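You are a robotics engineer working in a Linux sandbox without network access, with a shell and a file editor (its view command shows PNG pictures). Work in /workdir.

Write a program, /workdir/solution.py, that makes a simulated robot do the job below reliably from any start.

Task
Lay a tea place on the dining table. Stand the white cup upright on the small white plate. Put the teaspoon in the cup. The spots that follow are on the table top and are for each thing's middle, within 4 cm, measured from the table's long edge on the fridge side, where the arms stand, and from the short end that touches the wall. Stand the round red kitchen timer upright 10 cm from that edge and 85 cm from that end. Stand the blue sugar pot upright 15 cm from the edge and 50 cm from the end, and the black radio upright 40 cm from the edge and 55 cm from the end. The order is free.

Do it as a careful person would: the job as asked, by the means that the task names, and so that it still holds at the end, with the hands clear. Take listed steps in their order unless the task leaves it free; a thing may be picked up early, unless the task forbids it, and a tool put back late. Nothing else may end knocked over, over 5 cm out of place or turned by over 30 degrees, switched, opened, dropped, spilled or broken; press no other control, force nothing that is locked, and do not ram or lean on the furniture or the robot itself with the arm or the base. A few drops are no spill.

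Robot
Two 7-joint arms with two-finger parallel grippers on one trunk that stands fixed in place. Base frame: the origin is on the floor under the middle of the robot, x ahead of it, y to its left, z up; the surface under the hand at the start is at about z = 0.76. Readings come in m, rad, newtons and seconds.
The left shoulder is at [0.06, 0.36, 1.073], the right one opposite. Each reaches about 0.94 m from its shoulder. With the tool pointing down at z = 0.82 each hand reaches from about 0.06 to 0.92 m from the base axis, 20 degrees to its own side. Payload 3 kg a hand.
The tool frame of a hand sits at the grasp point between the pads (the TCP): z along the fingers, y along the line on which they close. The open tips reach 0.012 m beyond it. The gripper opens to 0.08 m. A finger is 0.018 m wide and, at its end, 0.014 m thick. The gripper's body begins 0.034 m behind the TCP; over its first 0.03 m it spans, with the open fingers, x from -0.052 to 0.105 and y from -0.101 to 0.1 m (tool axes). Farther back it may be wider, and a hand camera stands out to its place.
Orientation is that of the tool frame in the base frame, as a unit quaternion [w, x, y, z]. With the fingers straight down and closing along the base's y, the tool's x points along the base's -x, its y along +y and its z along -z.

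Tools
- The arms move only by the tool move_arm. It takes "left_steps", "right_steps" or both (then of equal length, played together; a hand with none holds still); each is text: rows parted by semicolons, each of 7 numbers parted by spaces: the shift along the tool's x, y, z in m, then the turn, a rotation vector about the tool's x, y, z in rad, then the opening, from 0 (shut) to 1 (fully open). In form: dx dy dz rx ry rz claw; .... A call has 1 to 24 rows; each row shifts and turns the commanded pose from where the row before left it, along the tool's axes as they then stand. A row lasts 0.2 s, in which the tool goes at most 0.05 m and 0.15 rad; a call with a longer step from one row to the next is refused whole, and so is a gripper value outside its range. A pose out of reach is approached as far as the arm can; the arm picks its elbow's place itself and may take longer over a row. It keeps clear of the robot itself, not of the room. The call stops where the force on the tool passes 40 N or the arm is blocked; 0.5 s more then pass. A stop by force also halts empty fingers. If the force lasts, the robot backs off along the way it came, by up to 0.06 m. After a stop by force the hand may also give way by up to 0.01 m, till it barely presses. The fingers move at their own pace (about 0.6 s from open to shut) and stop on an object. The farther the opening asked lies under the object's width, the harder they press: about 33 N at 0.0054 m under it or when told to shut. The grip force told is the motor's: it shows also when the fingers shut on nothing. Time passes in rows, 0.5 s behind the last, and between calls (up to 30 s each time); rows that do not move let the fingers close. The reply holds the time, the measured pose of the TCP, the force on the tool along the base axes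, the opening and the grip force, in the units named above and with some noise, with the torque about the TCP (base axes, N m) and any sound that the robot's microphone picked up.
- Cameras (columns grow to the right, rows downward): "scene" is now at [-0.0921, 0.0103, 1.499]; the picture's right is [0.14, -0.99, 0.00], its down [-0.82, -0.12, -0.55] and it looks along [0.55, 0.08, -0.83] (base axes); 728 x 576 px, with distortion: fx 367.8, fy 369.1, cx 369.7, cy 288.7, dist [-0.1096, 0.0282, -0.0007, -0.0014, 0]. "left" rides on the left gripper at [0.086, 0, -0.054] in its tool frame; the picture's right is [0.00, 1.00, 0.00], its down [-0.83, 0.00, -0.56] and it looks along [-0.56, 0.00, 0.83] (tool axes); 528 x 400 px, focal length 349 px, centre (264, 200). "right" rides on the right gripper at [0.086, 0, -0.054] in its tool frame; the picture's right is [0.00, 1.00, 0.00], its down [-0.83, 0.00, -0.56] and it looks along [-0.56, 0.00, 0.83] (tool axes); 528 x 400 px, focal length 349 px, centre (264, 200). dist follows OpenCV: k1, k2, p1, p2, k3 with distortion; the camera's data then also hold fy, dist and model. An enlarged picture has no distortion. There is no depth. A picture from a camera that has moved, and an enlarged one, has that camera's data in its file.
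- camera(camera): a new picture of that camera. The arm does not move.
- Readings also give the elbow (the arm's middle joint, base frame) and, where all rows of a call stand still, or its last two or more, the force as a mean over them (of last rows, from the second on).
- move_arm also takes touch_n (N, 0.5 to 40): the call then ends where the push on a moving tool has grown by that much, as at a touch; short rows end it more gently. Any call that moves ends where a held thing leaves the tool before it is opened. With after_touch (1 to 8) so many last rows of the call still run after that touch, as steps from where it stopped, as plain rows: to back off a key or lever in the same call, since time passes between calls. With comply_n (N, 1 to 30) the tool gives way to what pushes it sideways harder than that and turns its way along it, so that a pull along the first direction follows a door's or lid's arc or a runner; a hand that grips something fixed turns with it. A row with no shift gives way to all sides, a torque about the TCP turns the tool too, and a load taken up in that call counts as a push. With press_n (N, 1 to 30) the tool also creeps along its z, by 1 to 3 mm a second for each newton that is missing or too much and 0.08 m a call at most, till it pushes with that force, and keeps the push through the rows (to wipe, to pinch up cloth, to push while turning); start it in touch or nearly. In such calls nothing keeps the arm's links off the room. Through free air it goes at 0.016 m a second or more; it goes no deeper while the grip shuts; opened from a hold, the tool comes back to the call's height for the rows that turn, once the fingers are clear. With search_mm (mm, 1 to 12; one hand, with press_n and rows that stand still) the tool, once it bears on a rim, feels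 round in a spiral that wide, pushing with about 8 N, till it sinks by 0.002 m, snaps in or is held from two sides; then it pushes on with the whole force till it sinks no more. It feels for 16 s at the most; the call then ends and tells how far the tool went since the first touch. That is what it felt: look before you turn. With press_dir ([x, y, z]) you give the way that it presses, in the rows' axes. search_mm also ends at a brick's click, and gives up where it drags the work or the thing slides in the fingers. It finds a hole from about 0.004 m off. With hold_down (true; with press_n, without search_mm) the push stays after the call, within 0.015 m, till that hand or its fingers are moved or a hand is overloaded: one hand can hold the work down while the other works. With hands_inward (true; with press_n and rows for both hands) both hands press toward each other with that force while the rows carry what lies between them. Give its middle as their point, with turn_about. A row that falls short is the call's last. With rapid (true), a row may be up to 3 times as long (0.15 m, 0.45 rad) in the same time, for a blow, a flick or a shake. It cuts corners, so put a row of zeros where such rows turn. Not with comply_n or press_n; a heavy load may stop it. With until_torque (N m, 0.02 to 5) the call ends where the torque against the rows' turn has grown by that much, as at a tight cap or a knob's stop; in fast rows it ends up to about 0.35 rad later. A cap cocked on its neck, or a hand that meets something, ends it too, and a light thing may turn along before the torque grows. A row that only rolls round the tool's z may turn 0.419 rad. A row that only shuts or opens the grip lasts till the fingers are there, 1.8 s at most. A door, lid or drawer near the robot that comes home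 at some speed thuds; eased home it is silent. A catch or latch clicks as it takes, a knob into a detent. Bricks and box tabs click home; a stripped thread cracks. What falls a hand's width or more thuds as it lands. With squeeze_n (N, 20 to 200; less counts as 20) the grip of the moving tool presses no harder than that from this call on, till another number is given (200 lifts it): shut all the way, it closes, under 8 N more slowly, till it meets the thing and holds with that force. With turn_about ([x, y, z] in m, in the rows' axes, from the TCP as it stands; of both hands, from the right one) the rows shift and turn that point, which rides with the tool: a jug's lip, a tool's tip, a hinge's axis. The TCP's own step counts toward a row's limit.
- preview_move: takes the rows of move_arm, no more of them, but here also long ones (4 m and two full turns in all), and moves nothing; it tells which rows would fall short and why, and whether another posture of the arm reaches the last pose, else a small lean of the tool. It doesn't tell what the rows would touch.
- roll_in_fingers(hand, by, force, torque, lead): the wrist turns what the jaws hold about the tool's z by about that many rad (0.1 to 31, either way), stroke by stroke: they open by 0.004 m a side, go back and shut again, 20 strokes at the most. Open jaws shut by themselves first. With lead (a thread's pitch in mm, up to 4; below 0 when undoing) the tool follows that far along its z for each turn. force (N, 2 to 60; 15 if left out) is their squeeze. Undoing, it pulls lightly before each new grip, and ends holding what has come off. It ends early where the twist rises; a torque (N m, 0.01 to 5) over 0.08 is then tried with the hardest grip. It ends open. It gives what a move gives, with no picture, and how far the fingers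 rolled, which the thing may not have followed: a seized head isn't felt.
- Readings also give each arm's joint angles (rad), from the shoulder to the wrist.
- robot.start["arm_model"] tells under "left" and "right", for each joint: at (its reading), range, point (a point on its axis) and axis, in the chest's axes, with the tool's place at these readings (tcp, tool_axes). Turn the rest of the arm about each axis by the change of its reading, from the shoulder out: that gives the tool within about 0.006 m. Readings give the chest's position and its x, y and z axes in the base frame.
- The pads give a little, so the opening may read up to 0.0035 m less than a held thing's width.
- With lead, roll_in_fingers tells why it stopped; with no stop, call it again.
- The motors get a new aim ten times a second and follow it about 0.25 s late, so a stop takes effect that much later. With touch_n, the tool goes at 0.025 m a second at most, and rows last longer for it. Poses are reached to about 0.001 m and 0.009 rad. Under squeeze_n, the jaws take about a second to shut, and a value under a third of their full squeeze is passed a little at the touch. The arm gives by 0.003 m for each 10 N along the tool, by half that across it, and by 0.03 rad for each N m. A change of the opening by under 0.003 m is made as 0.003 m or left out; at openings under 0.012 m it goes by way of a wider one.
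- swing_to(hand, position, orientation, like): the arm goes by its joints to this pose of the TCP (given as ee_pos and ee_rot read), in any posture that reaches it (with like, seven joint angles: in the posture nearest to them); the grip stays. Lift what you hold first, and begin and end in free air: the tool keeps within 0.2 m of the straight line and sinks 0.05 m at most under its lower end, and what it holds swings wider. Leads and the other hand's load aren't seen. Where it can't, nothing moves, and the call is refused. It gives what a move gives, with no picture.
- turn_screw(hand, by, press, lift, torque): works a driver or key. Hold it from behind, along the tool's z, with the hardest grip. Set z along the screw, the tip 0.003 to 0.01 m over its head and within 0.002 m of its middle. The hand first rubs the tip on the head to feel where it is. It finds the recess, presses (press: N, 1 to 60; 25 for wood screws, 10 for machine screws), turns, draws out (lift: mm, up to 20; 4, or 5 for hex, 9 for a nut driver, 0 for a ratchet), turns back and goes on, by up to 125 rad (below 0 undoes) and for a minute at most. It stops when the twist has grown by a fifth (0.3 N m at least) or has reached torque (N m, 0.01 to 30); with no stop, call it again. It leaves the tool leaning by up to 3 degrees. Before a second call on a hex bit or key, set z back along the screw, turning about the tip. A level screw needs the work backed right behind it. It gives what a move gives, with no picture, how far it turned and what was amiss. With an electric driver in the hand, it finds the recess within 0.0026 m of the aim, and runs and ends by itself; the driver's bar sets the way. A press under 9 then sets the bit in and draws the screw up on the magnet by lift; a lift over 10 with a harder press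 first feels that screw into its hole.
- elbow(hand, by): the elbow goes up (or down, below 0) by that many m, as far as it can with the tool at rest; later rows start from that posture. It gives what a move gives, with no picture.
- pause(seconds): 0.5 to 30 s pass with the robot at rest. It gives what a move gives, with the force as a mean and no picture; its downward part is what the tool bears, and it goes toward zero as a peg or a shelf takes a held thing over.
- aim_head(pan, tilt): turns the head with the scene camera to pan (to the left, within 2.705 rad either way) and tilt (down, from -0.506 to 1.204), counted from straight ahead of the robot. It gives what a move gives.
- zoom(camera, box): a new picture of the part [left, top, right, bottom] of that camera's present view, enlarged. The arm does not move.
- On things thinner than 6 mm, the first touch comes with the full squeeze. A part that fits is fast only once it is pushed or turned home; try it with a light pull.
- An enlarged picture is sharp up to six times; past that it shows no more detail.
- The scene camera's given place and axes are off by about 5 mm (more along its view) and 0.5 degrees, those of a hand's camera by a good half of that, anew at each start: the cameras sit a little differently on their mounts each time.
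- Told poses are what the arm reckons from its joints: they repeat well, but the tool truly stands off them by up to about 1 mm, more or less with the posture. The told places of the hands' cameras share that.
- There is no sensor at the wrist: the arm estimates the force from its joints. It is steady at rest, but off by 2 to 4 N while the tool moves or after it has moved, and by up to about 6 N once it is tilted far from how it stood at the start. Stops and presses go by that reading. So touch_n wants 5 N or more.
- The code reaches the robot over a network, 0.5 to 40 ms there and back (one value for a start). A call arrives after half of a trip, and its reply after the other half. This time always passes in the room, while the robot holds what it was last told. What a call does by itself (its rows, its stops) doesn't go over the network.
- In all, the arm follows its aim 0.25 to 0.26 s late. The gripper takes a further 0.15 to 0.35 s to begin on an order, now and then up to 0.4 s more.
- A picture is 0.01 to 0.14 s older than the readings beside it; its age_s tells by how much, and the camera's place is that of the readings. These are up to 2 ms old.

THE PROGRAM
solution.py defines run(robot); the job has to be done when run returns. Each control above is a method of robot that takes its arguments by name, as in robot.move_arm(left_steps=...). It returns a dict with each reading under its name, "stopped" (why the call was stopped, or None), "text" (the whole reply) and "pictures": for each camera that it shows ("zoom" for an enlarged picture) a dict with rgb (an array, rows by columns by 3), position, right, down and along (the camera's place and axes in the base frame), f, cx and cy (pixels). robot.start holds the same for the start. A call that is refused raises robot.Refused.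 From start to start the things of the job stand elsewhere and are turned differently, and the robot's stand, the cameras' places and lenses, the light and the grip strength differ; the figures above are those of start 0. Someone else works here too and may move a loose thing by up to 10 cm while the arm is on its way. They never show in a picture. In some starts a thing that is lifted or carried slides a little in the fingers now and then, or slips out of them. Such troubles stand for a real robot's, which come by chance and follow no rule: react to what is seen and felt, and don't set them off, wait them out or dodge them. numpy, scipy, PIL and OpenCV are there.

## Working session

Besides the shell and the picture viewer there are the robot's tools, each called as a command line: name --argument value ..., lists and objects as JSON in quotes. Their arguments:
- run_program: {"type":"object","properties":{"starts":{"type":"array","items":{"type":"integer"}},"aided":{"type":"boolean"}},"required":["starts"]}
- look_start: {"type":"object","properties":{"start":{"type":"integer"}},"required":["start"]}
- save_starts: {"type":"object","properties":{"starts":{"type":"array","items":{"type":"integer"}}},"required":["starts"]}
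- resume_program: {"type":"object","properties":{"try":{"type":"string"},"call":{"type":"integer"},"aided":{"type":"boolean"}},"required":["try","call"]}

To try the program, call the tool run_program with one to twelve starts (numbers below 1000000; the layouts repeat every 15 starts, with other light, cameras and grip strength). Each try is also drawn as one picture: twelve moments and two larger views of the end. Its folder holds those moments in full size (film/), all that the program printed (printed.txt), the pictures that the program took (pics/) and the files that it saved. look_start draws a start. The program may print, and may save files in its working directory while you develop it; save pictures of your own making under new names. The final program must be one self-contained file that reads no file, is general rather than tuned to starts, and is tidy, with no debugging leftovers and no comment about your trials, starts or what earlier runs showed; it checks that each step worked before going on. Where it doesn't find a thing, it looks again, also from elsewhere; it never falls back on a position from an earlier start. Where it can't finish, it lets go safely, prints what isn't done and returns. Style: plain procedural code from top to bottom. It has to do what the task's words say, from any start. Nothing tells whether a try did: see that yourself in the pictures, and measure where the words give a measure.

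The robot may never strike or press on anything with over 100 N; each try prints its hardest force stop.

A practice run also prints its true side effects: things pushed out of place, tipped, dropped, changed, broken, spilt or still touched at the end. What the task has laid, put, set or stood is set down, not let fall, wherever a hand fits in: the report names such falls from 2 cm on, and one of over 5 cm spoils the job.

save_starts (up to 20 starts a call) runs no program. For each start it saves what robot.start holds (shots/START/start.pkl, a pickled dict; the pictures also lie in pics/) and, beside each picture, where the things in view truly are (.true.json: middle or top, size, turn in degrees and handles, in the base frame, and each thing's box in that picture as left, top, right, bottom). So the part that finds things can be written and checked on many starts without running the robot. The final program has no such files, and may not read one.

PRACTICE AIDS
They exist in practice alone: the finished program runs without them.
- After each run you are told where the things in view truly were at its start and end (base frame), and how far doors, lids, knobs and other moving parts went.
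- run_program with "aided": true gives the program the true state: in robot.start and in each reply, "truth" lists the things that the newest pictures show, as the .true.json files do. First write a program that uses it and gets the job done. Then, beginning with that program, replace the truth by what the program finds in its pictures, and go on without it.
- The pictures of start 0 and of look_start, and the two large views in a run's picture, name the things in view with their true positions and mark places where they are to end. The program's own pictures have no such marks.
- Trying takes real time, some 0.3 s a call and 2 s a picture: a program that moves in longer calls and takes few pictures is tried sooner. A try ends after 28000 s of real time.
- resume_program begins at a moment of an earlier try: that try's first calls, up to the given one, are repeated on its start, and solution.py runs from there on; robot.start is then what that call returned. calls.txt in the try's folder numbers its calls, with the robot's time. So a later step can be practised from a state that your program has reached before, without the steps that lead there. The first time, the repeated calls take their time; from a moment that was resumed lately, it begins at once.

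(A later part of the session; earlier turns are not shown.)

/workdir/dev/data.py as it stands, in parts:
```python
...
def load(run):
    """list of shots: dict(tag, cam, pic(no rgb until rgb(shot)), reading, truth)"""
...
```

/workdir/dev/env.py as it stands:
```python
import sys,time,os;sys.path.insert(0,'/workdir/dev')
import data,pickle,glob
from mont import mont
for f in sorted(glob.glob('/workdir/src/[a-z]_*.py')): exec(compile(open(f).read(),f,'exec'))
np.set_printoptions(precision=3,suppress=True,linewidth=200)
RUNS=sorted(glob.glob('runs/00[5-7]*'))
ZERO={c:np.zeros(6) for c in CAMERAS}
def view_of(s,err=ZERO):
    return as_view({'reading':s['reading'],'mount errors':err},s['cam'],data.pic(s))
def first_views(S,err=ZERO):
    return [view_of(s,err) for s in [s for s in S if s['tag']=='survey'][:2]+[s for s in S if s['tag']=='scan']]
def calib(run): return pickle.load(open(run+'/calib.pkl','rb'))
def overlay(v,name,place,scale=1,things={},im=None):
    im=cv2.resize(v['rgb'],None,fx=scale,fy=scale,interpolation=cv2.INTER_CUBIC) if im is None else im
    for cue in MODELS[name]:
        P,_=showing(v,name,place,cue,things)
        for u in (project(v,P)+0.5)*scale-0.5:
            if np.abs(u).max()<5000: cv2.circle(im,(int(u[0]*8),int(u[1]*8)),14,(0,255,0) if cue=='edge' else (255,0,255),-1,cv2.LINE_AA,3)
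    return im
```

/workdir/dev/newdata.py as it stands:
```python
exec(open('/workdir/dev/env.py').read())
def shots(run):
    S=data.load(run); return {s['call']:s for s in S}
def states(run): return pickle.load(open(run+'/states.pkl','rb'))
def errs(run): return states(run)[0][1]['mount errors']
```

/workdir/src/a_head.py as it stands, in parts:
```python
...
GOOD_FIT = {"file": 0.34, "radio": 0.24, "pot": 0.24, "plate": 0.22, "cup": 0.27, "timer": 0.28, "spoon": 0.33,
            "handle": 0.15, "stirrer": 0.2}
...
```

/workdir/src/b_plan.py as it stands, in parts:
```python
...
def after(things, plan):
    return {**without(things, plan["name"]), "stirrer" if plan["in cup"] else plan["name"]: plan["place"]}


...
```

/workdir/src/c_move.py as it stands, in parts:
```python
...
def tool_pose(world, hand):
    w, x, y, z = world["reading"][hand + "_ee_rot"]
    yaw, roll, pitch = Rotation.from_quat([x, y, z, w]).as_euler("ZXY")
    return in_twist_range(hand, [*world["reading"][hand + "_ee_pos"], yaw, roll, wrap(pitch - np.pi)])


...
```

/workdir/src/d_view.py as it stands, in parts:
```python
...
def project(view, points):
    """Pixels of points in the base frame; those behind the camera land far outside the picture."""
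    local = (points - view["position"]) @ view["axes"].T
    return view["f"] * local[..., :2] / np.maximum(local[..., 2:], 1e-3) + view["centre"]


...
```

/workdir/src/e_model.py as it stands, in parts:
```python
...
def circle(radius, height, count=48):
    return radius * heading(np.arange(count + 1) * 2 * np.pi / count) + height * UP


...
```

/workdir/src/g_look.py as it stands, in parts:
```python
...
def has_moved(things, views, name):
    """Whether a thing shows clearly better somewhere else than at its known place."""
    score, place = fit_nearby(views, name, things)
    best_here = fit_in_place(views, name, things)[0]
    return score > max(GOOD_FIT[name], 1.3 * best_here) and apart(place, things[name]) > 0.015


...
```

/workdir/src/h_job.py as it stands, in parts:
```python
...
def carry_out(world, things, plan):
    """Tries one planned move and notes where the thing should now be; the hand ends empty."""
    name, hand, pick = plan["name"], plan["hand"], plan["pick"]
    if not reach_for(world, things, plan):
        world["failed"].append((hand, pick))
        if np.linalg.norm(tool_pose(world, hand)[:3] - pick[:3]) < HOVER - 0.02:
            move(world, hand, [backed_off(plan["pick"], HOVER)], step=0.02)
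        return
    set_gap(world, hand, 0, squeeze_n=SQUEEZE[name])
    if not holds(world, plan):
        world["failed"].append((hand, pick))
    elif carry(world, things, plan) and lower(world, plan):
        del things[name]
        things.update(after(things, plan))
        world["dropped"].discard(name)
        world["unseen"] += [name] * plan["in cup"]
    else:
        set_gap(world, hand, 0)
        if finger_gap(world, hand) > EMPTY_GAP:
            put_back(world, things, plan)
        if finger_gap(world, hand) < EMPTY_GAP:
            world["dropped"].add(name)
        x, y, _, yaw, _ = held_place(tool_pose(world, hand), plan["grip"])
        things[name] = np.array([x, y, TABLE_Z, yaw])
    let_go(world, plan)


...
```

run_program --starts '[32,33,34,35,36,37,38,39,40,41,42,43]' --aided true

```text
start 32: the program ran to its end; ended at 288 s after 163 calls; force stops 0; side effects: none; picture: runs/016_start32/film.png
truly, at the start (base frame, m): tea cup middle [0.426, -0.322, 0.795], turned -100.0 degrees; dessert plate middle [0.49, 0.02, 0.772], turned 90.0 degrees; teaspoon middle [0.559, 0.38, 0.764], turned 10.0 degrees; kitchen timer middle [0.822, 0.343, 0.777], turned -52.0 degrees; dining table top [0.665, -0.205, 0.76], turned 90.0 degrees; sugar pot middle [0.364, 0.299, 0.803], turned -110.0 degrees; radio middle [0.843, -0.087, 0.856], turned -8.0 degrees; recipe file middle [0.45, 0.52, 0.915], turned 98.0 degrees; dial middle [0.822, 0.343, 0.808], turned to 0.0 degrees (shut 0.0, open 355.0)
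truly, at the end (base frame, m): tea cup middle [0.488, 0.002, 0.799], turned -100.0 degrees; dessert plate middle [0.49, 0.019, 0.772], turned 89.0 degrees; teaspoon middle [0.477, 0.031, 0.825], turned -34.0 degrees; kitchen timer middle [0.387, -0.14, 0.777], turned -53.0 degrees; dining table top [0.665, -0.205, 0.76], turned 90.0 degrees; sugar pot middle [0.435, 0.211, 0.803], turned -120.0 degrees; radio middle [0.684, 0.167, 0.856], turned 8.0 degrees; recipe file middle [0.45, 0.52, 0.915], turned 98.0 degrees
truly, parts that move: dial turns from 0 (shut) to 355 (open) degrees: 0 at the start, 0 to 0 on the way, 0 at the end; radio volume knob turns from 0 (shut) to 270 (open) degrees: 0 at the start, 0 to 0 on the way, 0 at the end; radio tuning knob turns from 0 (shut) to 270 (open) degrees: 0 at the start, 0 to 0 on the way, 0 at the end
The tea place is laid.
moves 5 scans 2 moved 0 back 0 cpu 191

start 33: the program ran to its end; ended at 368 s after 199 calls; force stops 0; side effects: none; picture: runs/016_start33/film.png
truly, at the start (base frame, m): tea cup middle [0.467, -0.288, 0.795], turned -48.0 degrees; dessert plate middle [0.374, -0.05, 0.772], turned 162.0 degrees; teaspoon middle [0.54, -0.009, 0.764], turned -65.0 degrees; kitchen timer middle [0.528, 0.283, 0.777], turned -179.0 degrees; dining table top [0.665, -0.255, 0.76], turned 90.0 degrees; sugar pot middle [0.374, 0.298, 0.803], turned 17.0 degrees; radio middle [0.865, -0.209, 0.856], turned 4.0 degrees; dial middle [0.528, 0.283, 0.808], turned to 0.0 degrees (shut 0.0, open 355.0); recipe file middle [0.45, 0.47, 0.915], turned 98.0 degrees; radio volume knob middle [0.92, -0.257, 0.816], turned to 0.0 degrees (shut 0.0, open 270.0)
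truly, at the end (base frame, m): tea cup middle [0.388, -0.062, 0.8], turned -48.0 degrees; dessert plate middle [0.375, -0.051, 0.772], turned 162.0 degrees; teaspoon middle [0.366, -0.034, 0.825], turned -52.0 degrees; kitchen timer middle [0.386, -0.19, 0.777], turned 121.0 degrees; dining table top [0.665, -0.255, 0.76], turned 90.0 degrees; sugar pot middle [0.433, 0.16, 0.803], turned 24.0 degrees; radio middle [0.682, 0.115, 0.856], turned 37.0 degrees; recipe file middle [0.45, 0.47, 0.915], turned 98.0 degrees
truly, parts that move: dial turns from 0 (shut) to 355 (open) degrees: 0 at the start, 0 to 0 on the way, 0 at the end; radio volume knob turns from 0 (shut) to 270 (open) degrees: 0 at the start, 0 to 0 on the way, 0 at the end
The tea place is laid.
moves 6 scans 3 moved 0 back 0 cpu 228

start 34: the program ran to its end; ended at 284 s after 162 calls; force stops 0; side effects: none; picture: runs/016_start34/film.png
truly, at the start (base frame, m): tea cup middle [0.461, -0.273, 0.795], turned -102.0 degrees; dessert plate middle [0.39, -0.047, 0.772], turned 177.0 degrees; teaspoon middle [0.57, 0.249, 0.764], turned 152.0 degrees; kitchen timer middle [0.439, 0.178, 0.777], turned 34.0 degrees; dining table top [0.665, -0.255, 0.76], turned 90.0 degrees; sugar pot middle [0.416, 0.333, 0.803], turned 177.0 degrees; radio middle [0.875, -0.099, 0.856], turned 48.0 degrees; recipe file middle [0.45, 0.47, 0.915], turned 98.0 degrees; dial middle [0.439, 0.178, 0.808], turned to 0.0 degrees (shut 0.0, open 355.0)
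truly, at the end (base frame, m): tea cup middle [0.387, -0.065, 0.799], turned -102.0 degrees; dessert plate middle [0.39, -0.047, 0.772], turned 177.0 degrees; teaspoon middle [0.404, -0.058, 0.825], turned 138.0 degrees; kitchen timer middle [0.386, -0.189, 0.777], turned 19.0 degrees; dining table top [0.665, -0.255, 0.76], turned 90.0 degrees; sugar pot middle [0.436, 0.161, 0.803], turned -174.0 degrees; radio middle [0.679, 0.116, 0.856], turned 62.0 degrees; recipe file middle [0.45, 0.47, 0.915], turned 98.0 degrees
truly, parts that move: dial turns from 0 (shut) to 355 (open) degrees: 0 at the start, 0 to 0.1 on the way, 0 at the end
The tea place is laid.
moves 5 scans 2 moved 0 back 0 cpu 183

start 35: the program ran to its end; ended at 433 s after 230 calls; force stops 0; side effects: none; picture: runs/016_start35/film.png
truly, at the start (base frame, m): tea cup middle [0.655, -0.281, 0.795], turned -12.0 degrees; dessert plate middle [0.419, 0.018, 0.772], turned -82.0 degrees; teaspoon middle [0.493, 0.206, 0.764], turned 162.0 degrees; kitchen timer middle [0.65, 0.353, 0.777], turned -137.0 degrees; dining table top [0.715, -0.205, 0.76], turned 90.0 degrees; sugar pot middle [0.437, 0.329, 0.803], turned -83.0 degrees; radio middle [0.815, -0.329, 0.856], turned -105.0 degrees; recipe file middle [0.5, 0.52, 0.915], turned 98.0 degrees; dial middle [0.65, 0.353, 0.808], turned to 0.0 degrees (shut 0.0, open 355.0); radio volume knob middle [0.751, -0.365, 0.816], turned to 0.0 degrees (shut 0.0, open 270.0); radio tuning knob middle [0.739, -0.41, 0.816], turned to 0.0 degrees (shut 0.0, open 270.0)
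truly, at the end (base frame, m): tea cup middle [0.438, 0.014, 0.8], turned -12.0 degrees; dessert plate middle [0.42, 0.018, 0.772], turned -82.0 degrees; teaspoon middle [0.431, 0.005, 0.826], turned 130.0 degrees; kitchen timer middle [0.435, -0.14, 0.777], turned -138.0 degrees; dining table top [0.715, -0.205, 0.76], turned 90.0 degrees; sugar pot middle [0.484, 0.211, 0.803], turned -78.0 degrees; radio middle [0.74, 0.164, 0.856], turned -78.0 degrees; recipe file middle [0.5, 0.52, 0.915], turned 98.0 degrees
truly, parts that move: dial turns from 0 (shut) to 355 (open) degrees: 0 at the start, 0 to 0 on the way, 0 at the end; radio volume knob turns from 0 (shut) to 270 (open) degrees: 0 at the start, 0 to 0 on the way, 0 at the end; radio tuning knob turns from 0 (shut) to 270 (open) degrees: 0 at the start, 0 to 0 on the way, 0 at the end
The tea place is laid.
moves 7 scans 4 moved 0 back 0 cpu 281

start 36: the program ran to its end; ended at 274 s after 160 calls; force stops 0; side effects: none; picture: runs/016_start36/film.png
truly, at the start (base frame, m): tea cup middle [0.59, -0.349, 0.795], turned 135.0 degrees; dessert plate middle [0.489, 0.003, 0.772], turned -91.0 degrees; teaspoon middle [0.641, 0.383, 0.764], turned -118.0 degrees; kitchen timer middle [0.731, 0.401, 0.777], turned 0.0 degrees; dining table top [0.715, -0.205, 0.76], turned 90.0 degrees; sugar pot middle [0.432, 0.22, 0.803], turned -4.0 degrees; radio middle [0.774, -0.136, 0.856], turned 111.0 degrees; recipe file middle [0.5, 0.52, 0.915], turned 98.0 degrees; dial middle [0.731, 0.401, 0.808], turned to 0.0 degrees (shut 0.0, open 355.0); radio tuning knob middle [0.786, -0.025, 0.816], turned to 0.0 degrees (shut 0.0, open 270.0)
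truly, at the end (base frame, m): tea cup middle [0.476, 0.018, 0.799], turned 136.0 degrees; dessert plate middle [0.489, 0.003, 0.772], turned -91.0 degrees; teaspoon middle [0.477, 0.016, 0.825], turned -42.0 degrees; kitchen timer middle [0.436, -0.142, 0.777], turned 0.0 degrees; dining table top [0.715, -0.205, 0.76], turned 90.0 degrees; sugar pot middle [0.485, 0.207, 0.803], turned 6.0 degrees; radio middle [0.733, 0.154, 0.856], turned 128.0 degrees; recipe file middle [0.5, 0.52, 0.915], turned 98.0 degrees
truly, parts that move: dial turns from 0 (shut) to 355 (open) degrees: 0 at the start, 0 to 0 on the way, 0 at the end; radio tuning knob turns from 0 (shut) to 270 (open) degrees: 0 at the start, 0 to 0 on the way, 0 at the end
The tea place is laid.
moves 5 scans 2 moved 0 back 0 cpu 184

start 37: the program ran to its end; ended at 284 s after 163 calls; force stops 0; side effects: none; picture: runs/016_start37/film.png
truly, at the start (base frame, m): tea cup middle [0.462, -0.327, 0.795], turned 118.0 degrees; dessert plate middle [0.556, 0.016, 0.772], turned 91.0 degrees; teaspoon middle [0.625, 0.314, 0.764], turned 40.0 degrees; kitchen timer middle [0.771, 0.426, 0.777], turned 65.0 degrees; dining table top [0.715, -0.205, 0.76], turned 90.0 degrees; sugar pot middle [0.434, 0.266, 0.803], turned -152.0 degrees; radio middle [0.803, -0.089, 0.856], turned 108.0 degrees; recipe file middle [0.5, 0.52, 0.915], turned 98.0 degrees; radio tuning knob middle [0.821, 0.021, 0.816], turned to 0.0 degrees (shut 0.0, open 270.0)
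truly, at the end (base frame, m): tea cup middle [0.544, 0.029, 0.799], turned 137.0 degrees; dessert plate middle [0.556, 0.016, 0.772], turned 91.0 degrees; teaspoon middle [0.545, 0.004, 0.825], turned 42.0 degrees; kitchen timer middle [0.435, -0.142, 0.777], turned 65.0 degrees; dining table top [0.715, -0.205, 0.76], turned 90.0 degrees; sugar pot middle [0.487, 0.209, 0.803], turned -156.0 degrees; radio middle [0.733, 0.156, 0.856], turned 123.0 degrees; recipe file middle [0.5, 0.52, 0.915], turned 98.0 degrees
truly, parts that move: radio tuning knob turns from 0 (shut) to 270 (open) degrees: 0 at the start, 0 to 0 on the way, 0 at the end; dial turns from 0 (shut) to 355 (open) degrees: 0 at the start, 0 to 0.1 on the way, 0.1 at the end
The tea place is laid.
moves 5 scans 2 moved 0 back 0 cpu 189

start 38: the program ran to its end; ended at 438 s after 229 calls; force stops 0; side effects: none; picture: runs/016_start38/film.png
truly, at the start (base frame, m): tea cup middle [0.483, -0.339, 0.795], turned -127.0 degrees; dessert plate middle [0.637, -0.016, 0.772], turned -93.0 degrees; teaspoon middle [0.61, 0.239, 0.764], turned 90.0 degrees; kitchen timer middle [0.71, 0.365, 0.777], turned -135.0 degrees; dining table top [0.765, -0.155, 0.76], turned 90.0 degrees; sugar pot middle [0.488, 0.279, 0.803], turned 49.0 degrees; radio middle [0.768, -0.229, 0.856], turned -170.0 degrees; recipe file middle [0.55, 0.57, 0.915], turned 98.0 degrees; dial middle [0.71, 0.365, 0.808], turned to 0.0 degrees (shut 0.0, open 355.0); radio tuning knob middle [0.662, -0.196, 0.816], turned to 0.0 degrees (shut 0.0, open 270.0); radio volume knob middle [0.708, -0.188, 0.816], turned to 0.0 degrees (shut 0.0, open 270.0)
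truly, at the end (base frame, m): tea cup middle [0.621, -0.027, 0.799], turned -142.0 degrees; dessert plate middle [0.637, -0.016, 0.772], turned -93.0 degrees; teaspoon middle [0.651, -0.025, 0.825], turned 149.0 degrees; kitchen timer middle [0.485, -0.09, 0.777], turned -135.0 degrees; dining table top [0.765, -0.155, 0.76], turned 90.0 degrees; sugar pot middle [0.536, 0.257, 0.803], turned 45.0 degrees; radio middle [0.787, 0.209, 0.856], turned -95.0 degrees; recipe file middle [0.55, 0.57, 0.915], turned 98.0 degrees
truly, parts that move: dial turns from 0 (shut) to 355 (open) degrees: 0 at the start, 0 to 0 on the way, 0 at the end; radio tuning knob turns from 0 (shut) to 270 (open) degrees: 0 at the start, 0 to 0 on the way, 0 at the end; radio volume knob turns from 0 (shut) to 270 (open) degrees: 0 at the start, 0 to 0 on the way, 0 at the end
The tea place is laid.
moves 6 scans 5 moved 0 back 0 cpu 294

start 39: the program ran to its end; ended at 330 s after 199 calls; force stops 0; side effects: none; picture: runs/016_start39/film.png
truly, at the start (base frame, m): tea cup middle [0.512, -0.144, 0.795], turned -8.0 degrees; dessert plate middle [0.797, -0.049, 0.772], turned 174.0 degrees; teaspoon middle [0.557, 0.212, 0.764], turned 165.0 degrees; kitchen timer middle [0.69, 0.362, 0.777], turned 57.0 degrees; dining table top [0.765, -0.155, 0.76], turned 90.0 degrees; sugar pot middle [0.51, 0.41, 0.803], turned 80.0 degrees; radio middle [0.759, -0.293, 0.856], turned -164.0 degrees; radio tuning knob middle [0.65, -0.271, 0.816], turned to 0.0 degrees (shut 0.0, open 270.0); radio volume knob middle [0.695, -0.258, 0.816], turned to 0.0 degrees (shut 0.0, open 270.0); recipe file middle [0.55, 0.57, 0.915], turned 98.0 degrees; dial middle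 [0.69, 0.362, 0.808], turned to 0.0 degrees (shut 0.0, open 355.0)
truly, at the end (base frame, m): tea cup middle [0.816, -0.048, 0.8], turned 7.0 degrees; dessert plate middle [0.798, -0.048, 0.772], turned 173.0 degrees; teaspoon middle [0.813, -0.059, 0.826], turned 147.0 degrees; kitchen timer middle [0.486, -0.093, 0.777], turned 57.0 degrees; dining table top [0.765, -0.155, 0.76], turned 90.0 degrees; sugar pot middle [0.535, 0.257, 0.803], turned 84.0 degrees; radio middle [0.787, 0.204, 0.856], turned -164.0 degrees; recipe file middle [0.55, 0.57, 0.915], turned 98.0 degrees
truly, parts that move: radio tuning knob turns from 0 (shut) to 270 (open) degrees: 0 at the start, 0 to 0 on the way, 0 at the end; radio volume knob turns from 0 (shut) to 270 (open) degrees: 0 at the start, 0 to 0 on the way, 0 at the end; dial turns from 0 (shut) to 355 (open) degrees: 0 at the start, 0 to 0.1 on the way, 0.1 at the end
The tea place is laid.
moves 6 scans 3 moved 0 back 0 cpu 206

start 40: the program ran to its end; ended at 282 s after 162 calls; force stops 0; side effects: none; picture: runs/016_start40/film.png
truly, at the start (base frame, m): tea cup middle [0.46, -0.176, 0.795], turned -39.0 degrees; dessert plate middle [0.457, 0.0, 0.772], turned -79.0 degrees; teaspoon middle [0.644, 0.374, 0.764], turned -153.0 degrees; kitchen timer middle [0.488, 0.154, 0.777], turned -164.0 degrees; sugar pot middle [0.439, 0.331, 0.803], turned 94.0 degrees; radio middle [0.681, -0.285, 0.856], turned -81.0 degrees; recipe file middle [0.5, 0.52, 0.915], turned 98.0 degrees; dial middle [0.488, 0.154, 0.808], turned to 0.0 degrees (shut 0.0, open 355.0); radio volume knob middle [0.639, -0.344, 0.816], turned to 0.0 degrees (shut 0.0, open 270.0); radio tuning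 knob middle [0.646, -0.391, 0.816], turned to 0.0 degrees (shut 0.0, open 270.0)
truly, at the end (base frame, m): tea cup middle [0.472, -0.012, 0.799], turned -40.0 degrees; dessert plate middle [0.458, -0.001, 0.772], turned -79.0 degrees; teaspoon middle [0.445, 0.012, 0.825], turned -50.0 degrees; kitchen timer middle [0.436, -0.14, 0.777], turned -104.0 degrees; dining table top [0.715, -0.205, 0.76], turned 90.0 degrees; sugar pot middle [0.487, 0.211, 0.803], turned 92.0 degrees; radio middle [0.737, 0.166, 0.856], turned -51.0 degrees; recipe file middle [0.5, 0.52, 0.915], turned 98.0 degrees
truly, parts that move: dial turns from 0 (shut) to 355 (open) degrees: 0 at the start, 0 to 0.1 on the way, 0.1 at the end; radio volume knob turns from 0 (shut) to 270 (open) degrees: 0 at the start, 0 to 0 on the way, 0 at the end; radio tuning knob turns from 0 (shut) to 270 (open) degrees: 0 at the start, 0 to 0 on the way, 0 at the end
The tea place is laid.
moves 5 scans 2 moved 0 back 0 cpu 184

start 41: the program ran to its end; ended at 296 s after 167 calls; force stops 0; side effects: none; picture: runs/016_start41/film.png
truly, at the start (base frame, m): tea cup middle [0.506, -0.279, 0.795], turned 151.0 degrees; dessert plate middle [0.544, -0.04, 0.772], turned -101.0 degrees; teaspoon middle [0.398, 0.085, 0.764], turned -101.0 degrees; kitchen timer middle [0.58, 0.359, 0.777], turned 65.0 degrees; dining table top [0.715, -0.255, 0.76], turned 90.0 degrees; sugar pot middle [0.431, 0.28, 0.803], turned 110.0 degrees; radio middle [0.892, -0.248, 0.856], turned 178.0 degrees; radio tuning knob middle [0.795, -0.193, 0.816], turned to 0.0 degrees (shut 0.0, open 270.0); recipe file middle [0.5, 0.47, 0.915], turned 98.0 degrees; radio volume knob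 middle [0.841, -0.195, 0.816], turned to 0.0 degrees (shut 0.0, open 270.0); dial middle [0.58, 0.359, 0.808], turned to 0.0 degrees (shut 0.0, open 355.0)
truly, at the end (base frame, m): tea cup middle [0.528, -0.031, 0.8], turned 151.0 degrees; dessert plate middle [0.544, -0.04, 0.772], turned -102.0 degrees; teaspoon middle [0.528, -0.046, 0.826], turned 19.0 degrees; kitchen timer middle [0.435, -0.193, 0.777], turned -69.0 degrees; dining table top [0.715, -0.255, 0.76], turned 90.0 degrees; sugar pot middle [0.488, 0.16, 0.803], turned 106.0 degrees; radio middle [0.738, 0.11, 0.856], turned -152.0 degrees; recipe file middle [0.5, 0.47, 0.915], turned 98.0 degrees
truly, parts that move: radio tuning knob turns from 0 (shut) to 270 (open) degrees: 0 at the start, 0 to 0 on the way, 0 at the end; radio volume knob turns from 0 (shut) to 270 (open) degrees: 0 at the start, 0 to 0 on the way, 0 at the end; dial turns from 0 (shut) to 355 (open) degrees: 0 at the start, 0 to 0.1 on the way, 0 at the end
The tea place is laid.
moves 5 scans 2 moved 0 back 0 cpu 185

start 42: the program ran to its end; ended at 299 s after 185 calls; force stops 0; side effects: none; picture: runs/016_start42/film.png
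truly, at the start (base frame, m): tea cup middle [0.34, -0.247, 0.795], turned -121.0 degrees; dessert plate middle [0.408, 0.013, 0.772], turned 99.0 degrees; teaspoon middle [0.51, 0.189, 0.764], turned 90.0 degrees; kitchen timer middle [0.559, 0.342, 0.777], turned -97.0 degrees; dining table top [0.665, -0.205, 0.76], turned 90.0 degrees; sugar pot middle [0.377, 0.234, 0.803], turned -114.0 degrees; radio middle [0.787, -0.169, 0.856], turned 96.0 degrees; dial middle [0.559, 0.342, 0.808], turned to 0.0 degrees (shut 0.0, open 355.0); recipe file middle [0.45, 0.52, 0.915], turned 98.0 degrees
truly, at the end (base frame, m): tea cup middle [0.4, -0.004, 0.8], turned -121.0 degrees; dessert plate middle [0.408, 0.013, 0.772], turned 100.0 degrees; teaspoon middle [0.397, 0.0, 0.826], turned 43.0 degrees; kitchen timer middle [0.387, -0.137, 0.777], turned -96.0 degrees; dining table top [0.665, -0.205, 0.76], turned 90.0 degrees; sugar pot middle [0.43, 0.218, 0.803], turned -123.0 degrees; radio middle [0.684, 0.161, 0.856], turned 126.0 degrees; recipe file middle [0.45, 0.52, 0.915], turned 98.0 degrees
truly, parts that move: dial turns from 0 (shut) to 355 (open) degrees: 0 at the start, 0 to 0.1 on the way, 0 at the end
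The tea place is laid.
moves 6 scans 2 moved 0 back 1 cpu 190

start 43: the program ran to its end; ended at 336 s after 207 calls; force stops 0; side effects: none; picture: runs/016_start43/film.png
truly, at the start (base frame, m): tea cup middle [0.424, -0.392, 0.795], turned -11.0 degrees; dessert plate middle [0.598, -0.078, 0.772], turned 111.0 degrees; teaspoon middle [0.613, 0.11, 0.764], turned -179.0 degrees; kitchen timer middle [0.576, 0.285, 0.777], turned 108.0 degrees; dining table top [0.715, -0.255, 0.76], turned 90.0 degrees; sugar pot middle [0.436, 0.294, 0.803], turned 104.0 degrees; radio middle [0.84, -0.274, 0.856], turned 53.0 degrees; dial middle [0.576, 0.285, 0.808], turned to 0.0 degrees (shut 0.0, open 355.0); recipe file middle [0.5, 0.47, 0.915], turned 98.0 degrees
truly, at the end (base frame, m): tea cup middle [0.618, -0.082, 0.8], turned -11.0 degrees; dessert plate middle [0.599, -0.078, 0.772], turned 111.0 degrees; teaspoon middle [0.611, -0.091, 0.826], turned 136.0 degrees; kitchen timer middle [0.434, -0.191, 0.777], turned 108.0 degrees; dining table top [0.715, -0.255, 0.76], turned 90.0 degrees; sugar pot middle [0.485, 0.161, 0.803], turned 108.0 degrees; radio middle [0.729, 0.109, 0.856], turned 113.0 degrees; recipe file middle [0.5, 0.47, 0.915], turned 98.0 degrees
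truly, parts that move: dial turns from 0 (shut) to 355 (open) degrees: 0 at the start, 0 to 0 on the way, 0 at the end
The tea place is laid.
moves 6 scans 3 moved 1 back 1 cpu 187
```

```bash
cd /workdir; ls runs | tail -14 | tr '\n' ' '; for s in 33 35 38 39 42 43; do echo "== $s"; grep -v "fit_nearby\|fit_in_place\|let_go\|force on the tool changed\|mount_err" runs/016_start$s/out.txt | sed -n '/take_bearings/,$p' | grep -B3 -A1 "False\|UNSURE\|MOVED\|PUT BACK\|FAILED\|NO$\|STOP\|REFUSED" | cut -c1-150; done
```

```text
014_start31 015_start30 016_start32 016_start33 016_start34 016_start35 016_start36 016_start37 016_start38 016_start39 016_start40 016_start41 016_start42 016_start43 == 33
 255.2 survey open ('radio',) 
 255.2 choose PLAN radio right cost 0.83 pick [ 0.865 -0.206  0.946  0.057  0.    -0.3  ] put [ 0.685  0.111  0.946  0.581  0.    -0.3  ] rise 0.025 
 266.2 reach_for True [0.8639, -0.2076, 0.9447] F[-0.4, 1.1, 1.9] gap 0.0397 grip 0.2 (4s)
 274.0   #153 STOP stopped in row 4 (right hand): the held thing left the tool; the commanded pose is now the measured one
 274.0 carry False [0.8241, -0.1353, 0.9723] F[1.3, 0.5, -0.4] gap 0.0 grip 0.0 
 280.6   confirm radio UNSURE 
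 309.9   scan 6 views 
== 35
 237.3 survey open ('radio',) 
 237.3 choose PLAN radio right cost 1.34 pick [ 0.816 -0.327  0.948  1.302 -0.45  -0.15 ] put [ 0.735  0.16   0.948  1.825 -0.45  -0.15 ] rise 0.025 
 247.8 reach_for True [0.8147, -0.3285, 0.948] F[-0.6, -2.0, 1.5] gap 0.0397 grip 0.1 (4s)
 254.8   #150 STOP stopped in row 3 (right hand): the held thing left the tool; the commanded pose is now the measured one
 254.8 carry False [0.8047, -0.2582, 0.9738] F[-1.3, 2.3, 0.3] gap 0.0 grip 17.5 
 261.2   confirm radio UNSURE 
 292.8   scan 6 views 
--
 292.8 survey open ('radio',) (46s)
 292.8 choose PLAN radio right cost 1.34 pick [ 0.813 -0.303  0.948  1.291 -0.45  -0.15 ] put [ 0.735  0.16   0.948  1.814 -0.45  -0.15 ] rise 0.025 
 332.8 reach_for True [0.8134, -0.3039, 0.9478] F[-0.1, 0.0, 0.8] gap 0.0397 grip 0.2 (4s)
 342.8   #185 STOP stopped in row 19 (right hand): the held thing left the tool; the commanded pose is now the measured one
 342.8 carry False [0.7326, 0.1607, 0.9721] F[-1.3, 2.5, 1.1] gap 0.0 grip 14.9 
 350.5   confirm radio UNSURE 
 380.5   scan 6 views 
== 38
  75.3 reach_for True [0.7679, -0.2283, 0.9466] F[-1.2, -1.2, -1.2] gap 0.0401 grip 0.1 (4s)
  84.3 carry True [0.8053, -0.0406, 0.9729] F[0.3, -1.2, -9.4] gap 0.0119 grip 17.3 
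  87.8 lower True dz 1 [0.8042, -0.0404, 0.9475] F[1.0, -0.5, -10.7] gap 0.0119 grip 17.0 
  95.0   confirm spoon UNSURE 
 126.5   scan 6 views 
--
 163.8   sits_well True [0.805, 0.84] 
 168.7 carry True [0.4864, -0.0906, 0.8372] F[1.6, -0.2, -2.6] gap 0.0619 grip 16.9 
 172.2 lower True dz -0 [0.4853, -0.0909, 0.7917] F[0.9, -2.2, -1.3] gap 0.0619 grip 17.3 
 178.8   confirm spoon UNSURE 
 209.7   scan 6 views 
--
 243.4   sits_well True [0.805, 0.875] 
 246.9 carry True [0.6364, -0.0146, 0.8534] F[-0.3, -0.1, -0.2] gap 0.0636 grip 17.1 
 251.6 lower True dz -0 [0.6367, -0.0155, 0.8128] F[2.5, 1.4, -2.4] gap 0.0636 grip 16.8 
 258.2   confirm spoon UNSURE 
 288.0   scan 6 views 
== 39
 109.9   sits_well True [0.804, 0.874] 
 113.1 carry True [0.7963, -0.0487, 0.8602] F[-0.5, -0.1, -2.8] gap 0.0653 grip 18.7 
 117.4 lower True dz 0 [0.7973, -0.0493, 0.8223] F[0.8, 1.2, -3.4] gap 0.0653 grip 18.3 
 124.9   confirm cup UNSURE 
 156.4   scan 6 views 
== 42
  95.7 survey open ('timer', 'pot', 'radio', 'spoon') 
  95.7 choose PLAN timer left cost 0.19 pick [ 0.558  0.343  0.792 -0.785  0.     0.   ] put [ 0.387 -0.137  0.792 -0.785  0.     0.   ] rise 0.025 (4
 109.3 reach_for True [0.5589, 0.3423, 0.7914] F[0.8, 1.1, 2.1] gap 0.0794 grip 0.1 (3s)
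 115.1   sits_well False [0.76, 0.795] 
 115.1 carry False [0.5587, 0.3433, 0.8172] F[-0.2, -0.4, 0.4] gap 0.0612 grip 17.9 
 118.4   lower True dz 25 [0.559, 0.3424, 0.8169] F[1.1, 0.4, 1.0] gap 0.0612 grip 17.5 
 118.4 put_back PUT BACK 
 124.7 survey open ('timer', 'pot', 'radio', 'spoon') 
== 43
 114.1   sits_well True [0.804, 0.875] 
 119.4 carry True [0.5979, -0.0772, 0.8552] F[1.2, 0.5, -1.7] gap 0.0636 grip 18.9 
 123.0 lower True dz -0 [0.5987, -0.0782, 0.8126] F[-0.8, 0.8, -0.4] gap 0.0635 grip 18.9 
 129.7   confirm cup UNSURE 
 161.2   scan 6 views 
--
 224.1 choose PLAN pot right cost 0.01 pick [0.481 0.247 0.824 0.785 0.    0.   ] put [0.53  0.113 0.824 0.785 0.    0.   ] rise 0.025 
 253.7 reach_for True [0.4808, 0.2476, 0.8241] F[0.6, 0.5, 0.1] gap 0.0395 grip 0.3 
 258.9   sits_well True [0.778, 0.87] 
 260.8   has_moved cup MOVED 
 260.8 carry False [0.5297, 0.1132, 0.848] F[0.5, 0.4, -4.2] gap 0.0061 grip 30.4 
 266.9   lower True dz 2 [0.4811, 0.2466, 0.8257] F[1.0, -0.6, -3.2] gap 0.0061 grip 30.6 
 266.9 put_back PUT BACK 
 273.8 survey open ('pot', 'radio') 
```

```bash
cd /workdir; grep -n -B8 -A3 "has_moved cup MOVED" runs/016_start43/out.txt | cut -c1-150; grep -B4 "confirm cup UNSURE" runs/016_start43/out.txt runs/016_start39/out.txt -h | grep cup | cut -c1-150; grep -B1 "confirm spoon UNSURE" runs/016_start38/out.txt| cut -c1-150; grep -h "aim_spoon" runs/016*/out.txt | cut -c1-120; python - <<'EOF'
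import re,glob,collections,numpy as np
# score statistics per (function, thing) for fits whose error is small / large
good=collections.defaultdict(list);bad=collections.defaultdict(list)
for f in glob.glob('/workdir/runs/016*/out.txt'):
    for l in open(f):
        m=re.match(r'\s*[\d.]+ (\s*)(fit_nearby|fit_anywhere) (#\d+ )?(\w+) ([\d.]+) .*err (-?\d+) (-?\d+) mm',l)
        if m:
            k=(m[2],len(m[1]),m[4]);e=np.hypot(int(m[6]),int(m[7]))
            (good if e<12 else bad)[k].append((float(m[5]),e))
for k in sorted(set(good)|set(bad)):
    g=np.array(good[k] or [(0,0)]);b=np.array(bad[k] or [(0,0)])
    print(k,'good n=%d min %.2f p10 %.2f maxerr %.0f'%(len(good[k]),g[:,0].min(),np.percentile(g[:,0],10),g[:,1].max()),'| bad n=%d top'%len(bad[k]),np.sort(b[:,0])[-3:])
EOF
```

```text
145- 253.7     fit_nearby #140 timer 0.35 [ 0.433 -0.191  0.76   0.   ] d=0 err -1 -0 mm 
146- 253.7     fit_in_place #140 timer 0.35 
147- 253.7 reach_for True [0.4808, 0.2476, 0.8241] F[0.6, 0.5, 0.1] gap 0.0395 grip 0.3 
148- 258.9   sits_well True [0.778, 0.87] 
149- 260.8     fit_nearby #146 plate 0.39 [ 0.598 -0.08   0.76   0.   ] d=1 err -1 -2 mm 
150- 260.8     fit_in_place #146 plate 0.39 
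151- 260.8     fit_nearby #146 cup 0.29 [ 0.56  -0.037  0.76   6.074] d=57 err -39 41 mm -1 deg 
152- 260.8     fit_in_place #146 cup 0.08 
153: 260.8   has_moved cup MOVED 
154- 260.8 carry False [0.5297, 0.1132, 0.848] F[0.5, 0.4, -4.2] gap 0.0061 grip 30.4 
155- 266.9     #150 STOP stopped in row 7 (right hand): the force on the tool changed by as much as was asked; the commanded pose now l
156- 266.9   lower True dz 2 [0.4811, 0.2466, 0.8257] F[1.0, -0.6, -3.2] gap 0.0061 grip 30.6 
 129.7     fit_nearby #74 cup 0.40 [ 0.598 -0.08   0.765  8.029] d=1 err -1 -2 mm 111 deg 
 129.7   confirm cup UNSURE 
 124.9     fit_nearby #71 cup 0.40 [ 0.797 -0.049  0.765  3.752] d=1 err -0 2 mm -152 deg 
 124.9   confirm cup UNSURE 
  95.0     fit_nearby #47 spoon 0.23 [0.61  0.238 0.76  1.581] d=1 err -0 -1 mm 1 deg 
  95.0   confirm spoon UNSURE 
--
 178.8     fit_nearby #87 spoon 0.23 [0.61  0.238 0.76  1.571] d=1 err -0 -1 mm 0 deg 
 178.8   confirm spoon UNSURE 
--
 258.2     fit_nearby #127 spoon 0.23 [0.603 0.228 0.76  4.409] d=13 err -7 -11 mm 163 deg 
 258.2   confirm spoon UNSURE 
 192.2   aim_spoon True put [ 0.465  0.039  0.891 -0.611  0.     0.971] 67 
 162.9   aim_spoon True put [ 0.356 -0.023  0.891 -0.871  0.     0.971] 67 
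 189.8   aim_spoon True put [ 0.413 -0.067  0.892 -0.76   0.    -0.571] 67 
 143.6   aim_spoon True put [ 0.439 -0.004  0.892 -0.841  0.    -0.571] 67 
 185.3   aim_spoon True put [ 0.47   0.023  0.877 -0.742  0.     1.171] 67 
 154.1   aim_spoon True put [ 0.541  0.002  0.868 -2.438  0.    -0.971] 67 
 323.6   aim_spoon True put [ 0.662 -0.031  0.892 -0.524  0.    -0.571] 67 
 180.3   aim_spoon True put [ 0.817 -0.062  0.878 -0.537  0.    -0.671] 67 
 188.3   aim_spoon True put [ 0.436  0.021  0.891 -0.839  0.     0.971] 68 
 165.8   aim_spoon True put [ 0.522 -0.048  0.868  3.481  0.    -0.971] 67 
 183.3   aim_spoon True put [ 0.388 -0.012  0.891  0.785  0.     0.971] 67 
 180.3   aim_spoon True put [ 0.616 -0.096  0.878 -0.764  0.    -0.671] 67 
('fit_anywhere', 2, 'file') good n=12 min 0.46 p10 0.47 maxerr 3 | bad n=0 top [0]
('fit_anywhere', 4, 'cup') good n=14 min 0.42 p10 0.45 maxerr 3 | bad n=0 top [0]
('fit_anywhere', 4, 'plate') good n=12 min 0.41 p10 0.42 maxerr 2 | bad n=0 top [0]
('fit_anywhere', 4, 'pot') good n=12 min 0.38 p10 0.40 maxerr 1 | bad n=0 top [0]
('fit_anywhere', 4, 'radio') good n=15 min 0.30 p10 0.30 maxerr 4 | bad n=0 top [0]
('fit_anywhere', 4, 'spoon') good n=15 min 0.45 p10 0.48 maxerr 2 | bad n=12 top [0.27 0.28 0.28]
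('fit_anywhere', 4, 'timer') good n=12 min 0.41 p10 0.43 maxerr 1 | bad n=0 top [0]
('fit_nearby', 2, 'cup') good n=12 min 0.37 p10 0.38 maxerr 2 | bad n=0 top [0]
('fit_nearby', 2, 'pot') good n=13 min 0.31 p10 0.33 maxerr 2 | bad n=0 top [0]
('fit_nearby', 2, 'radio') good n=17 min 0.24 p10 0.28 maxerr 4 | bad n=0 top [0]
('fit_nearby', 2, 'spoon') good n=12 min 0.37 p10 0.41 maxerr 2 | bad n=0 top [0]
('fit_nearby', 2, 'timer') good n=13 min 0.34 p10 0.35 maxerr 2 | bad n=0 top [0]
('fit_nearby', 4, 'cup') good n=175 min 0.17 p10 0.33 maxerr 4 | bad n=12 top [0.19 0.21 0.29]
('fit_nearby', 4, 'file') good n=67 min 0.50 p10 0.52 maxerr 4 | bad n=0 top [0]
('fit_nearby', 4, 'plate') good n=184 min 0.07 p10 0.38 maxerr 10 | bad n=6 top [0.08 0.08 0.09]
('fit_nearby', 4, 'pot') good n=166 min 0.19 p10 0.37 maxerr 3 | bad n=2 top [0.08 0.2 ]
('fit_nearby', 4, 'radio') good n=148 min 0.19 p10 0.27 maxerr 8 | bad n=11 top [0.19 0.23 0.24]
('fit_nearby', 4, 'spoon') good n=81 min 0.18 p10 0.33 maxerr 6 | bad n=15 top [0.2  0.23 0.23]
('fit_nearby', 4, 'timer') good n=158 min 0.13 p10 0.31 maxerr 3 | bad n=9 top [0.2  0.21 0.22]
```

```bash
cd /workdir; cat > dev/moves.py <<'EOF'
import pickle,sys,numpy as np
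for run in sys.argv[1:]:
    L=pickle.load(open(run+'/log.pkl','rb'));T={};o=[]
    for i,(n,kw,tag,r) in enumerate(L):
        for t in r.get('truth') or []:
            if 'centre' not in t or 'knob' in t['name'] or t['name']=='dial': continue
            c=np.array(t['centre']);p=T.get(t['name'])
            if p is not None and np.linalg.norm((c-p[0])[:2])>0.008 and not any(k in tag for k in('carry','lower','put_back')) and not (tag=='' or 'let_go' in tag) :
                o.append('#%d(prev %d) %s %s %.0fmm'%(i,p[1],tag,t['name'],1e3*np.linalg.norm((c-p[0])[:2])))
            T[t['name']]=(c,i)
    print(run[5:],o)
EOF
python dev/moves.py runs/016* runs/008* runs/007*; grep -h "fit_anywhere cup" runs/016_start39/out.txt runs/016_start43/out.txt | cut -c1-120
python - <<'EOF'
exec(open('/workdir/dev/newdata.py').read())
run='runs/016_start43';S=shots(run);E=errs(run)
ims=[]
for c in (145,146):
    v=view_of(S[c],E);im=overlay(v,'cup',np.array([0.56,-0.037,0.76,6.07]))
    for b in v['robot']:
        d=(b[:3]-v['position'])@v['axes'][2]
        if d>1.5*b[3]: cv2.circle(im,tuple(project(v,b[:3]).astype(int).tolist()),int(v['f']*b[3]/d),(255,255,0),1)
    ims.append(cv2.resize(im,(660,500)))
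cv2.imwrite('/tmp/a.png',np.hstack(ims)[...,::-1])
EOF
```

```text
016_start32 []
016_start33 []
016_start34 []
016_start35 []
016_start36 []
016_start37 []
016_start38 []
016_start39 []
016_start40 []
016_start41 []
016_start42 []
016_start43 []
008_start30 []
008_start31 []
007_start18 ['#43(prev 42) lifted timer kitchen timer 443mm', '#44(prev 43) lifted timer kitchen timer 114mm', '#67(prev 66) lifted cup tea cup 238mm', '#91(prev 90) lifted spoon teaspoon 180mm', '#115(prev 114) lifted pot sugar pot 148mm', '#139(prev 138) lifted radio radio 370mm']
007_start21 ['#42(prev 41) lifted timer kitchen timer 545mm', '#43(prev 42) lifted timer kitchen timer 73mm', '#66(prev 65) lifted pot sugar pot 51mm', '#89(prev 88) lifted cup tea cup 383mm', '#113(prev 112) lifted spoon teaspoon 312mm', '#114(prev 113) lifted spoon teaspoon 90mm', '#137(prev 136) lifted radio radio 298mm']
007_start23 ['#42(prev 41) lifted radio radio 194mm', '#65(prev 64) lifted timer kitchen timer 508mm', '#88(prev 87) lifted cup tea cup 343mm', '#112(prev 111) lifted spoon teaspoon 268mm', '#135(prev 134) lifted pot sugar pot 46mm', '#158(prev 157) lifted radio radio 251mm']
007_start24 ['#41(prev 40) lifted radio radio 167mm', '#65(prev 64) lifted cup tea cup 321mm', '#81(prev 80) hover spoon teaspoon 82mm', '#99(prev 98) lifted spoon teaspoon 400mm', '#122(prev 121) lifted radio radio 405mm', '#123(prev 122) lifted radio radio 94mm', '#146(prev 145) lifted timer kitchen timer 476mm', '#147(prev 146) lifted timer kitchen timer 24mm', '#170(prev 169) lifted pot sugar pot 151mm']
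007_start25 ['#43(prev 42) lifted cup tea cup 163mm', '#66(prev 65) lifted timer kitchen timer 270mm', '#67(prev 66) lifted timer kitchen timer 71mm', '#83(prev 82) hover pot sugar pot 100mm', '#102(prev 101) lifted spoon teaspoon 279mm', '#103(prev 102) lifted spoon teaspoon 134mm', '#127(prev 126) lifted radio radio 419mm']
007_start26 ['#42(prev 41) lifted cup tea cup 249mm', '#66(prev 65) lifted timer kitchen timer 476mm', '#67(prev 66) lifted timer kitchen timer 221mm', '#93(prev 92) lifted spoon teaspoon 160mm', '#94(prev 93) lifted spoon teaspoon 104mm', '#120(prev 119) lifted pot sugar pot 129mm', '#143(prev 142) lifted radio radio 393mm']
007_start27 ['#43(prev 42) lifted cup tea cup 250mm', '#66(prev 65) lifted timer kitchen timer 470mm', '#67(prev 66) lifted timer kitchen timer 71mm', '#92(prev 91) lifted spoon teaspoon 221mm', '#112(prev 111) at pot sugar pot 9mm', '#115(prev 114) lifted pot sugar pot 60mm', '#138(prev 137) lifted radio radio 346mm']
007_start28 ['#43(prev 42) lifted timer kitchen timer 496mm', '#66(prev 65) lifted cup tea cup 366mm', '#91(prev 90) lifted spoon teaspoon 201mm', '#115(prev 114) lifted pot sugar pot 143mm', '#138(prev 137) lifted radio radio 397mm']
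007_start29 ['#42(prev 41) lifted timer kitchen timer 530mm', '#43(prev 42) lifted timer kitchen timer 26mm', '#66(prev 65) lifted cup tea cup 223mm', '#91(prev 90) lifted radio radio 328mm', '#115(prev 114) lifted spoon teaspoon 306mm', '#138(prev 137) lifted pot sugar pot 183mm']
  35.3     fit_anywhere cup 0.52 [ 0.494 -0.141  0.76   6.144] err 2 1 mm 0 deg 
 156.4     fit_anywhere cup 0.44 [ 0.797 -0.05   0.765  0.   ] err -0 1 mm -7 deg 
  35.9     fit_anywhere cup 0.52 [ 0.405 -0.389  0.76   6.074] err 0 -1 mm -1 deg 
 161.2     fit_anywhere cup 0.42 [ 0.599 -0.08   0.765  6.074] err 0 -2 mm -1 deg 
```

View /tmp/a.png

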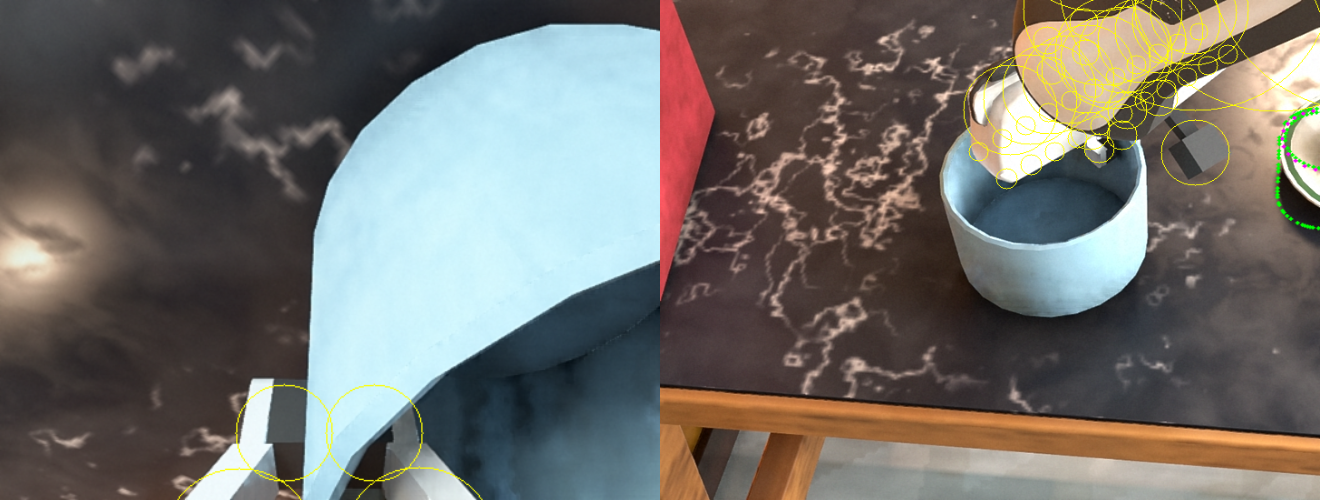

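```bash
cd /workdir; grep -H "MOVED\|LOST\|EMPTY" runs/00[5-7]*/out.txt | cut -c1-110
```

```text
runs/007_start24/out.txt:   108.7 MOVED spoon near [0.557 0.212 0.76  2.88 ] [0.486 0.171 0.76  2.915] [0.6072
runs/007_start25/out.txt:   104.2 MOVED pot near [0.439 0.331 0.76  0.   ] [0.472 0.237 0.76  0.   ] [0.4072, 
runs/007_start25/out.txt:   153.6 LOST carry [0.7306, 0.1596, 0.9745] [1.1, 0.1, 1.0] 0.0 32.7 [0.524, 0.894, 
```

```bash
cd /workdir; python - <<'EOF'
def sub(f,a,b):
    s=open(f).read(); assert s.count(a)==1,(f,a,s.count(a)); open(f,'w').write(s.replace(a,b))
sub('src/g_look.py','score > max(GOOD_FIT[name], 1.3 * best_here)','score > max(1.2 * GOOD_FIT[name], 1.3 * best_here)')
sub('src/h_job.py','''        del things[name]
        things.update(after(things, plan))
        world["dropped"].discard(name)
        world["unseen"] += [name] * plan["in cup"]
''','''        del things[name]
        things.update(after(things, plan))
        world["dropped"].discard(name)
        if plan["in cup"]:
            world["unseen"].append(name)
        elif tool_pose(world, hand)[2] > plan["put"][2] + 0.016:
            world["dropped"].add(name)
''')
EOF
cat dev/tplan.py; grep -h " lower " runs/016*/out.txt | awk '{print $5}' | sort -n | uniq -c | tr '\n' ';'
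```

```text
import sys,time,json
exec(open('src/a_head.py').read()+open('src/b_plan.py').read())
np.set_printoptions(precision=3,suppress=True,linewidth=200)
NM={'tea cup':'cup','dessert plate':'plate','teaspoon':'spoon','kitchen timer':'timer','sugar pot':'pot','radio':'radio','recipe file':'file'}
def load(s):
    th={}
    for c in ['scene','left','right']:
        for t in json.load(open(f'shots/{s}/pics/000_{c}.true.json'))['things']:
            if t['name'] in NM:
                n=NM[t['name']];y=np.radians(t['yaw']);p=np.array([*t['centre'][:2],0.76,y])
                if n=='cup': p[:3]-=0.0195*heading(y)
                if n=='file': p[3]-=np.pi/2
                th[n]=p
    table=np.array([th['file'][0]-0.17,th['file'][1]+0.19,0.76,0])
    th['wall']=np.array([*on_table(table,0.4,-0.05),0])
    return {'table':table,'failed':[]},th
def trial(world,th,verbose=True):
    out=[];T=time.time()
    for k in range(12):
        t=time.time();p=next_plan(world,th)
        if p is NO_PLAN: break
        n=p['name'];h=p['hand'];rise=p['carry'][0][2]-p['pick'][2]
        if verbose: print(' ',n,h,'cost %.2f'%p['cost'],p['pick'],p['put'],'rise %.3f'%rise,'%.1fs'%(time.time()-t))
        out.append('%s:%s%.1f%s'%(n,h[0],p['cost'],'^%.2f'%rise if rise>0.05 else ''))
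        th=after(th,p)
    print(' '.join(out),'| left:',[n for n in JOBS if not is_done(world,th,n)],'%.0fs'%(time.time()-T))
if __name__=='__main__':
  for s in map(int,sys.argv[1:]):
    world,th=load(s);print(s,end=' ');trial(world,th,len(sys.argv)<4)
      3 -2;      9 -1;     12 -0;     12 0;     14 1;     11 2;      2 3;      1 25;
```

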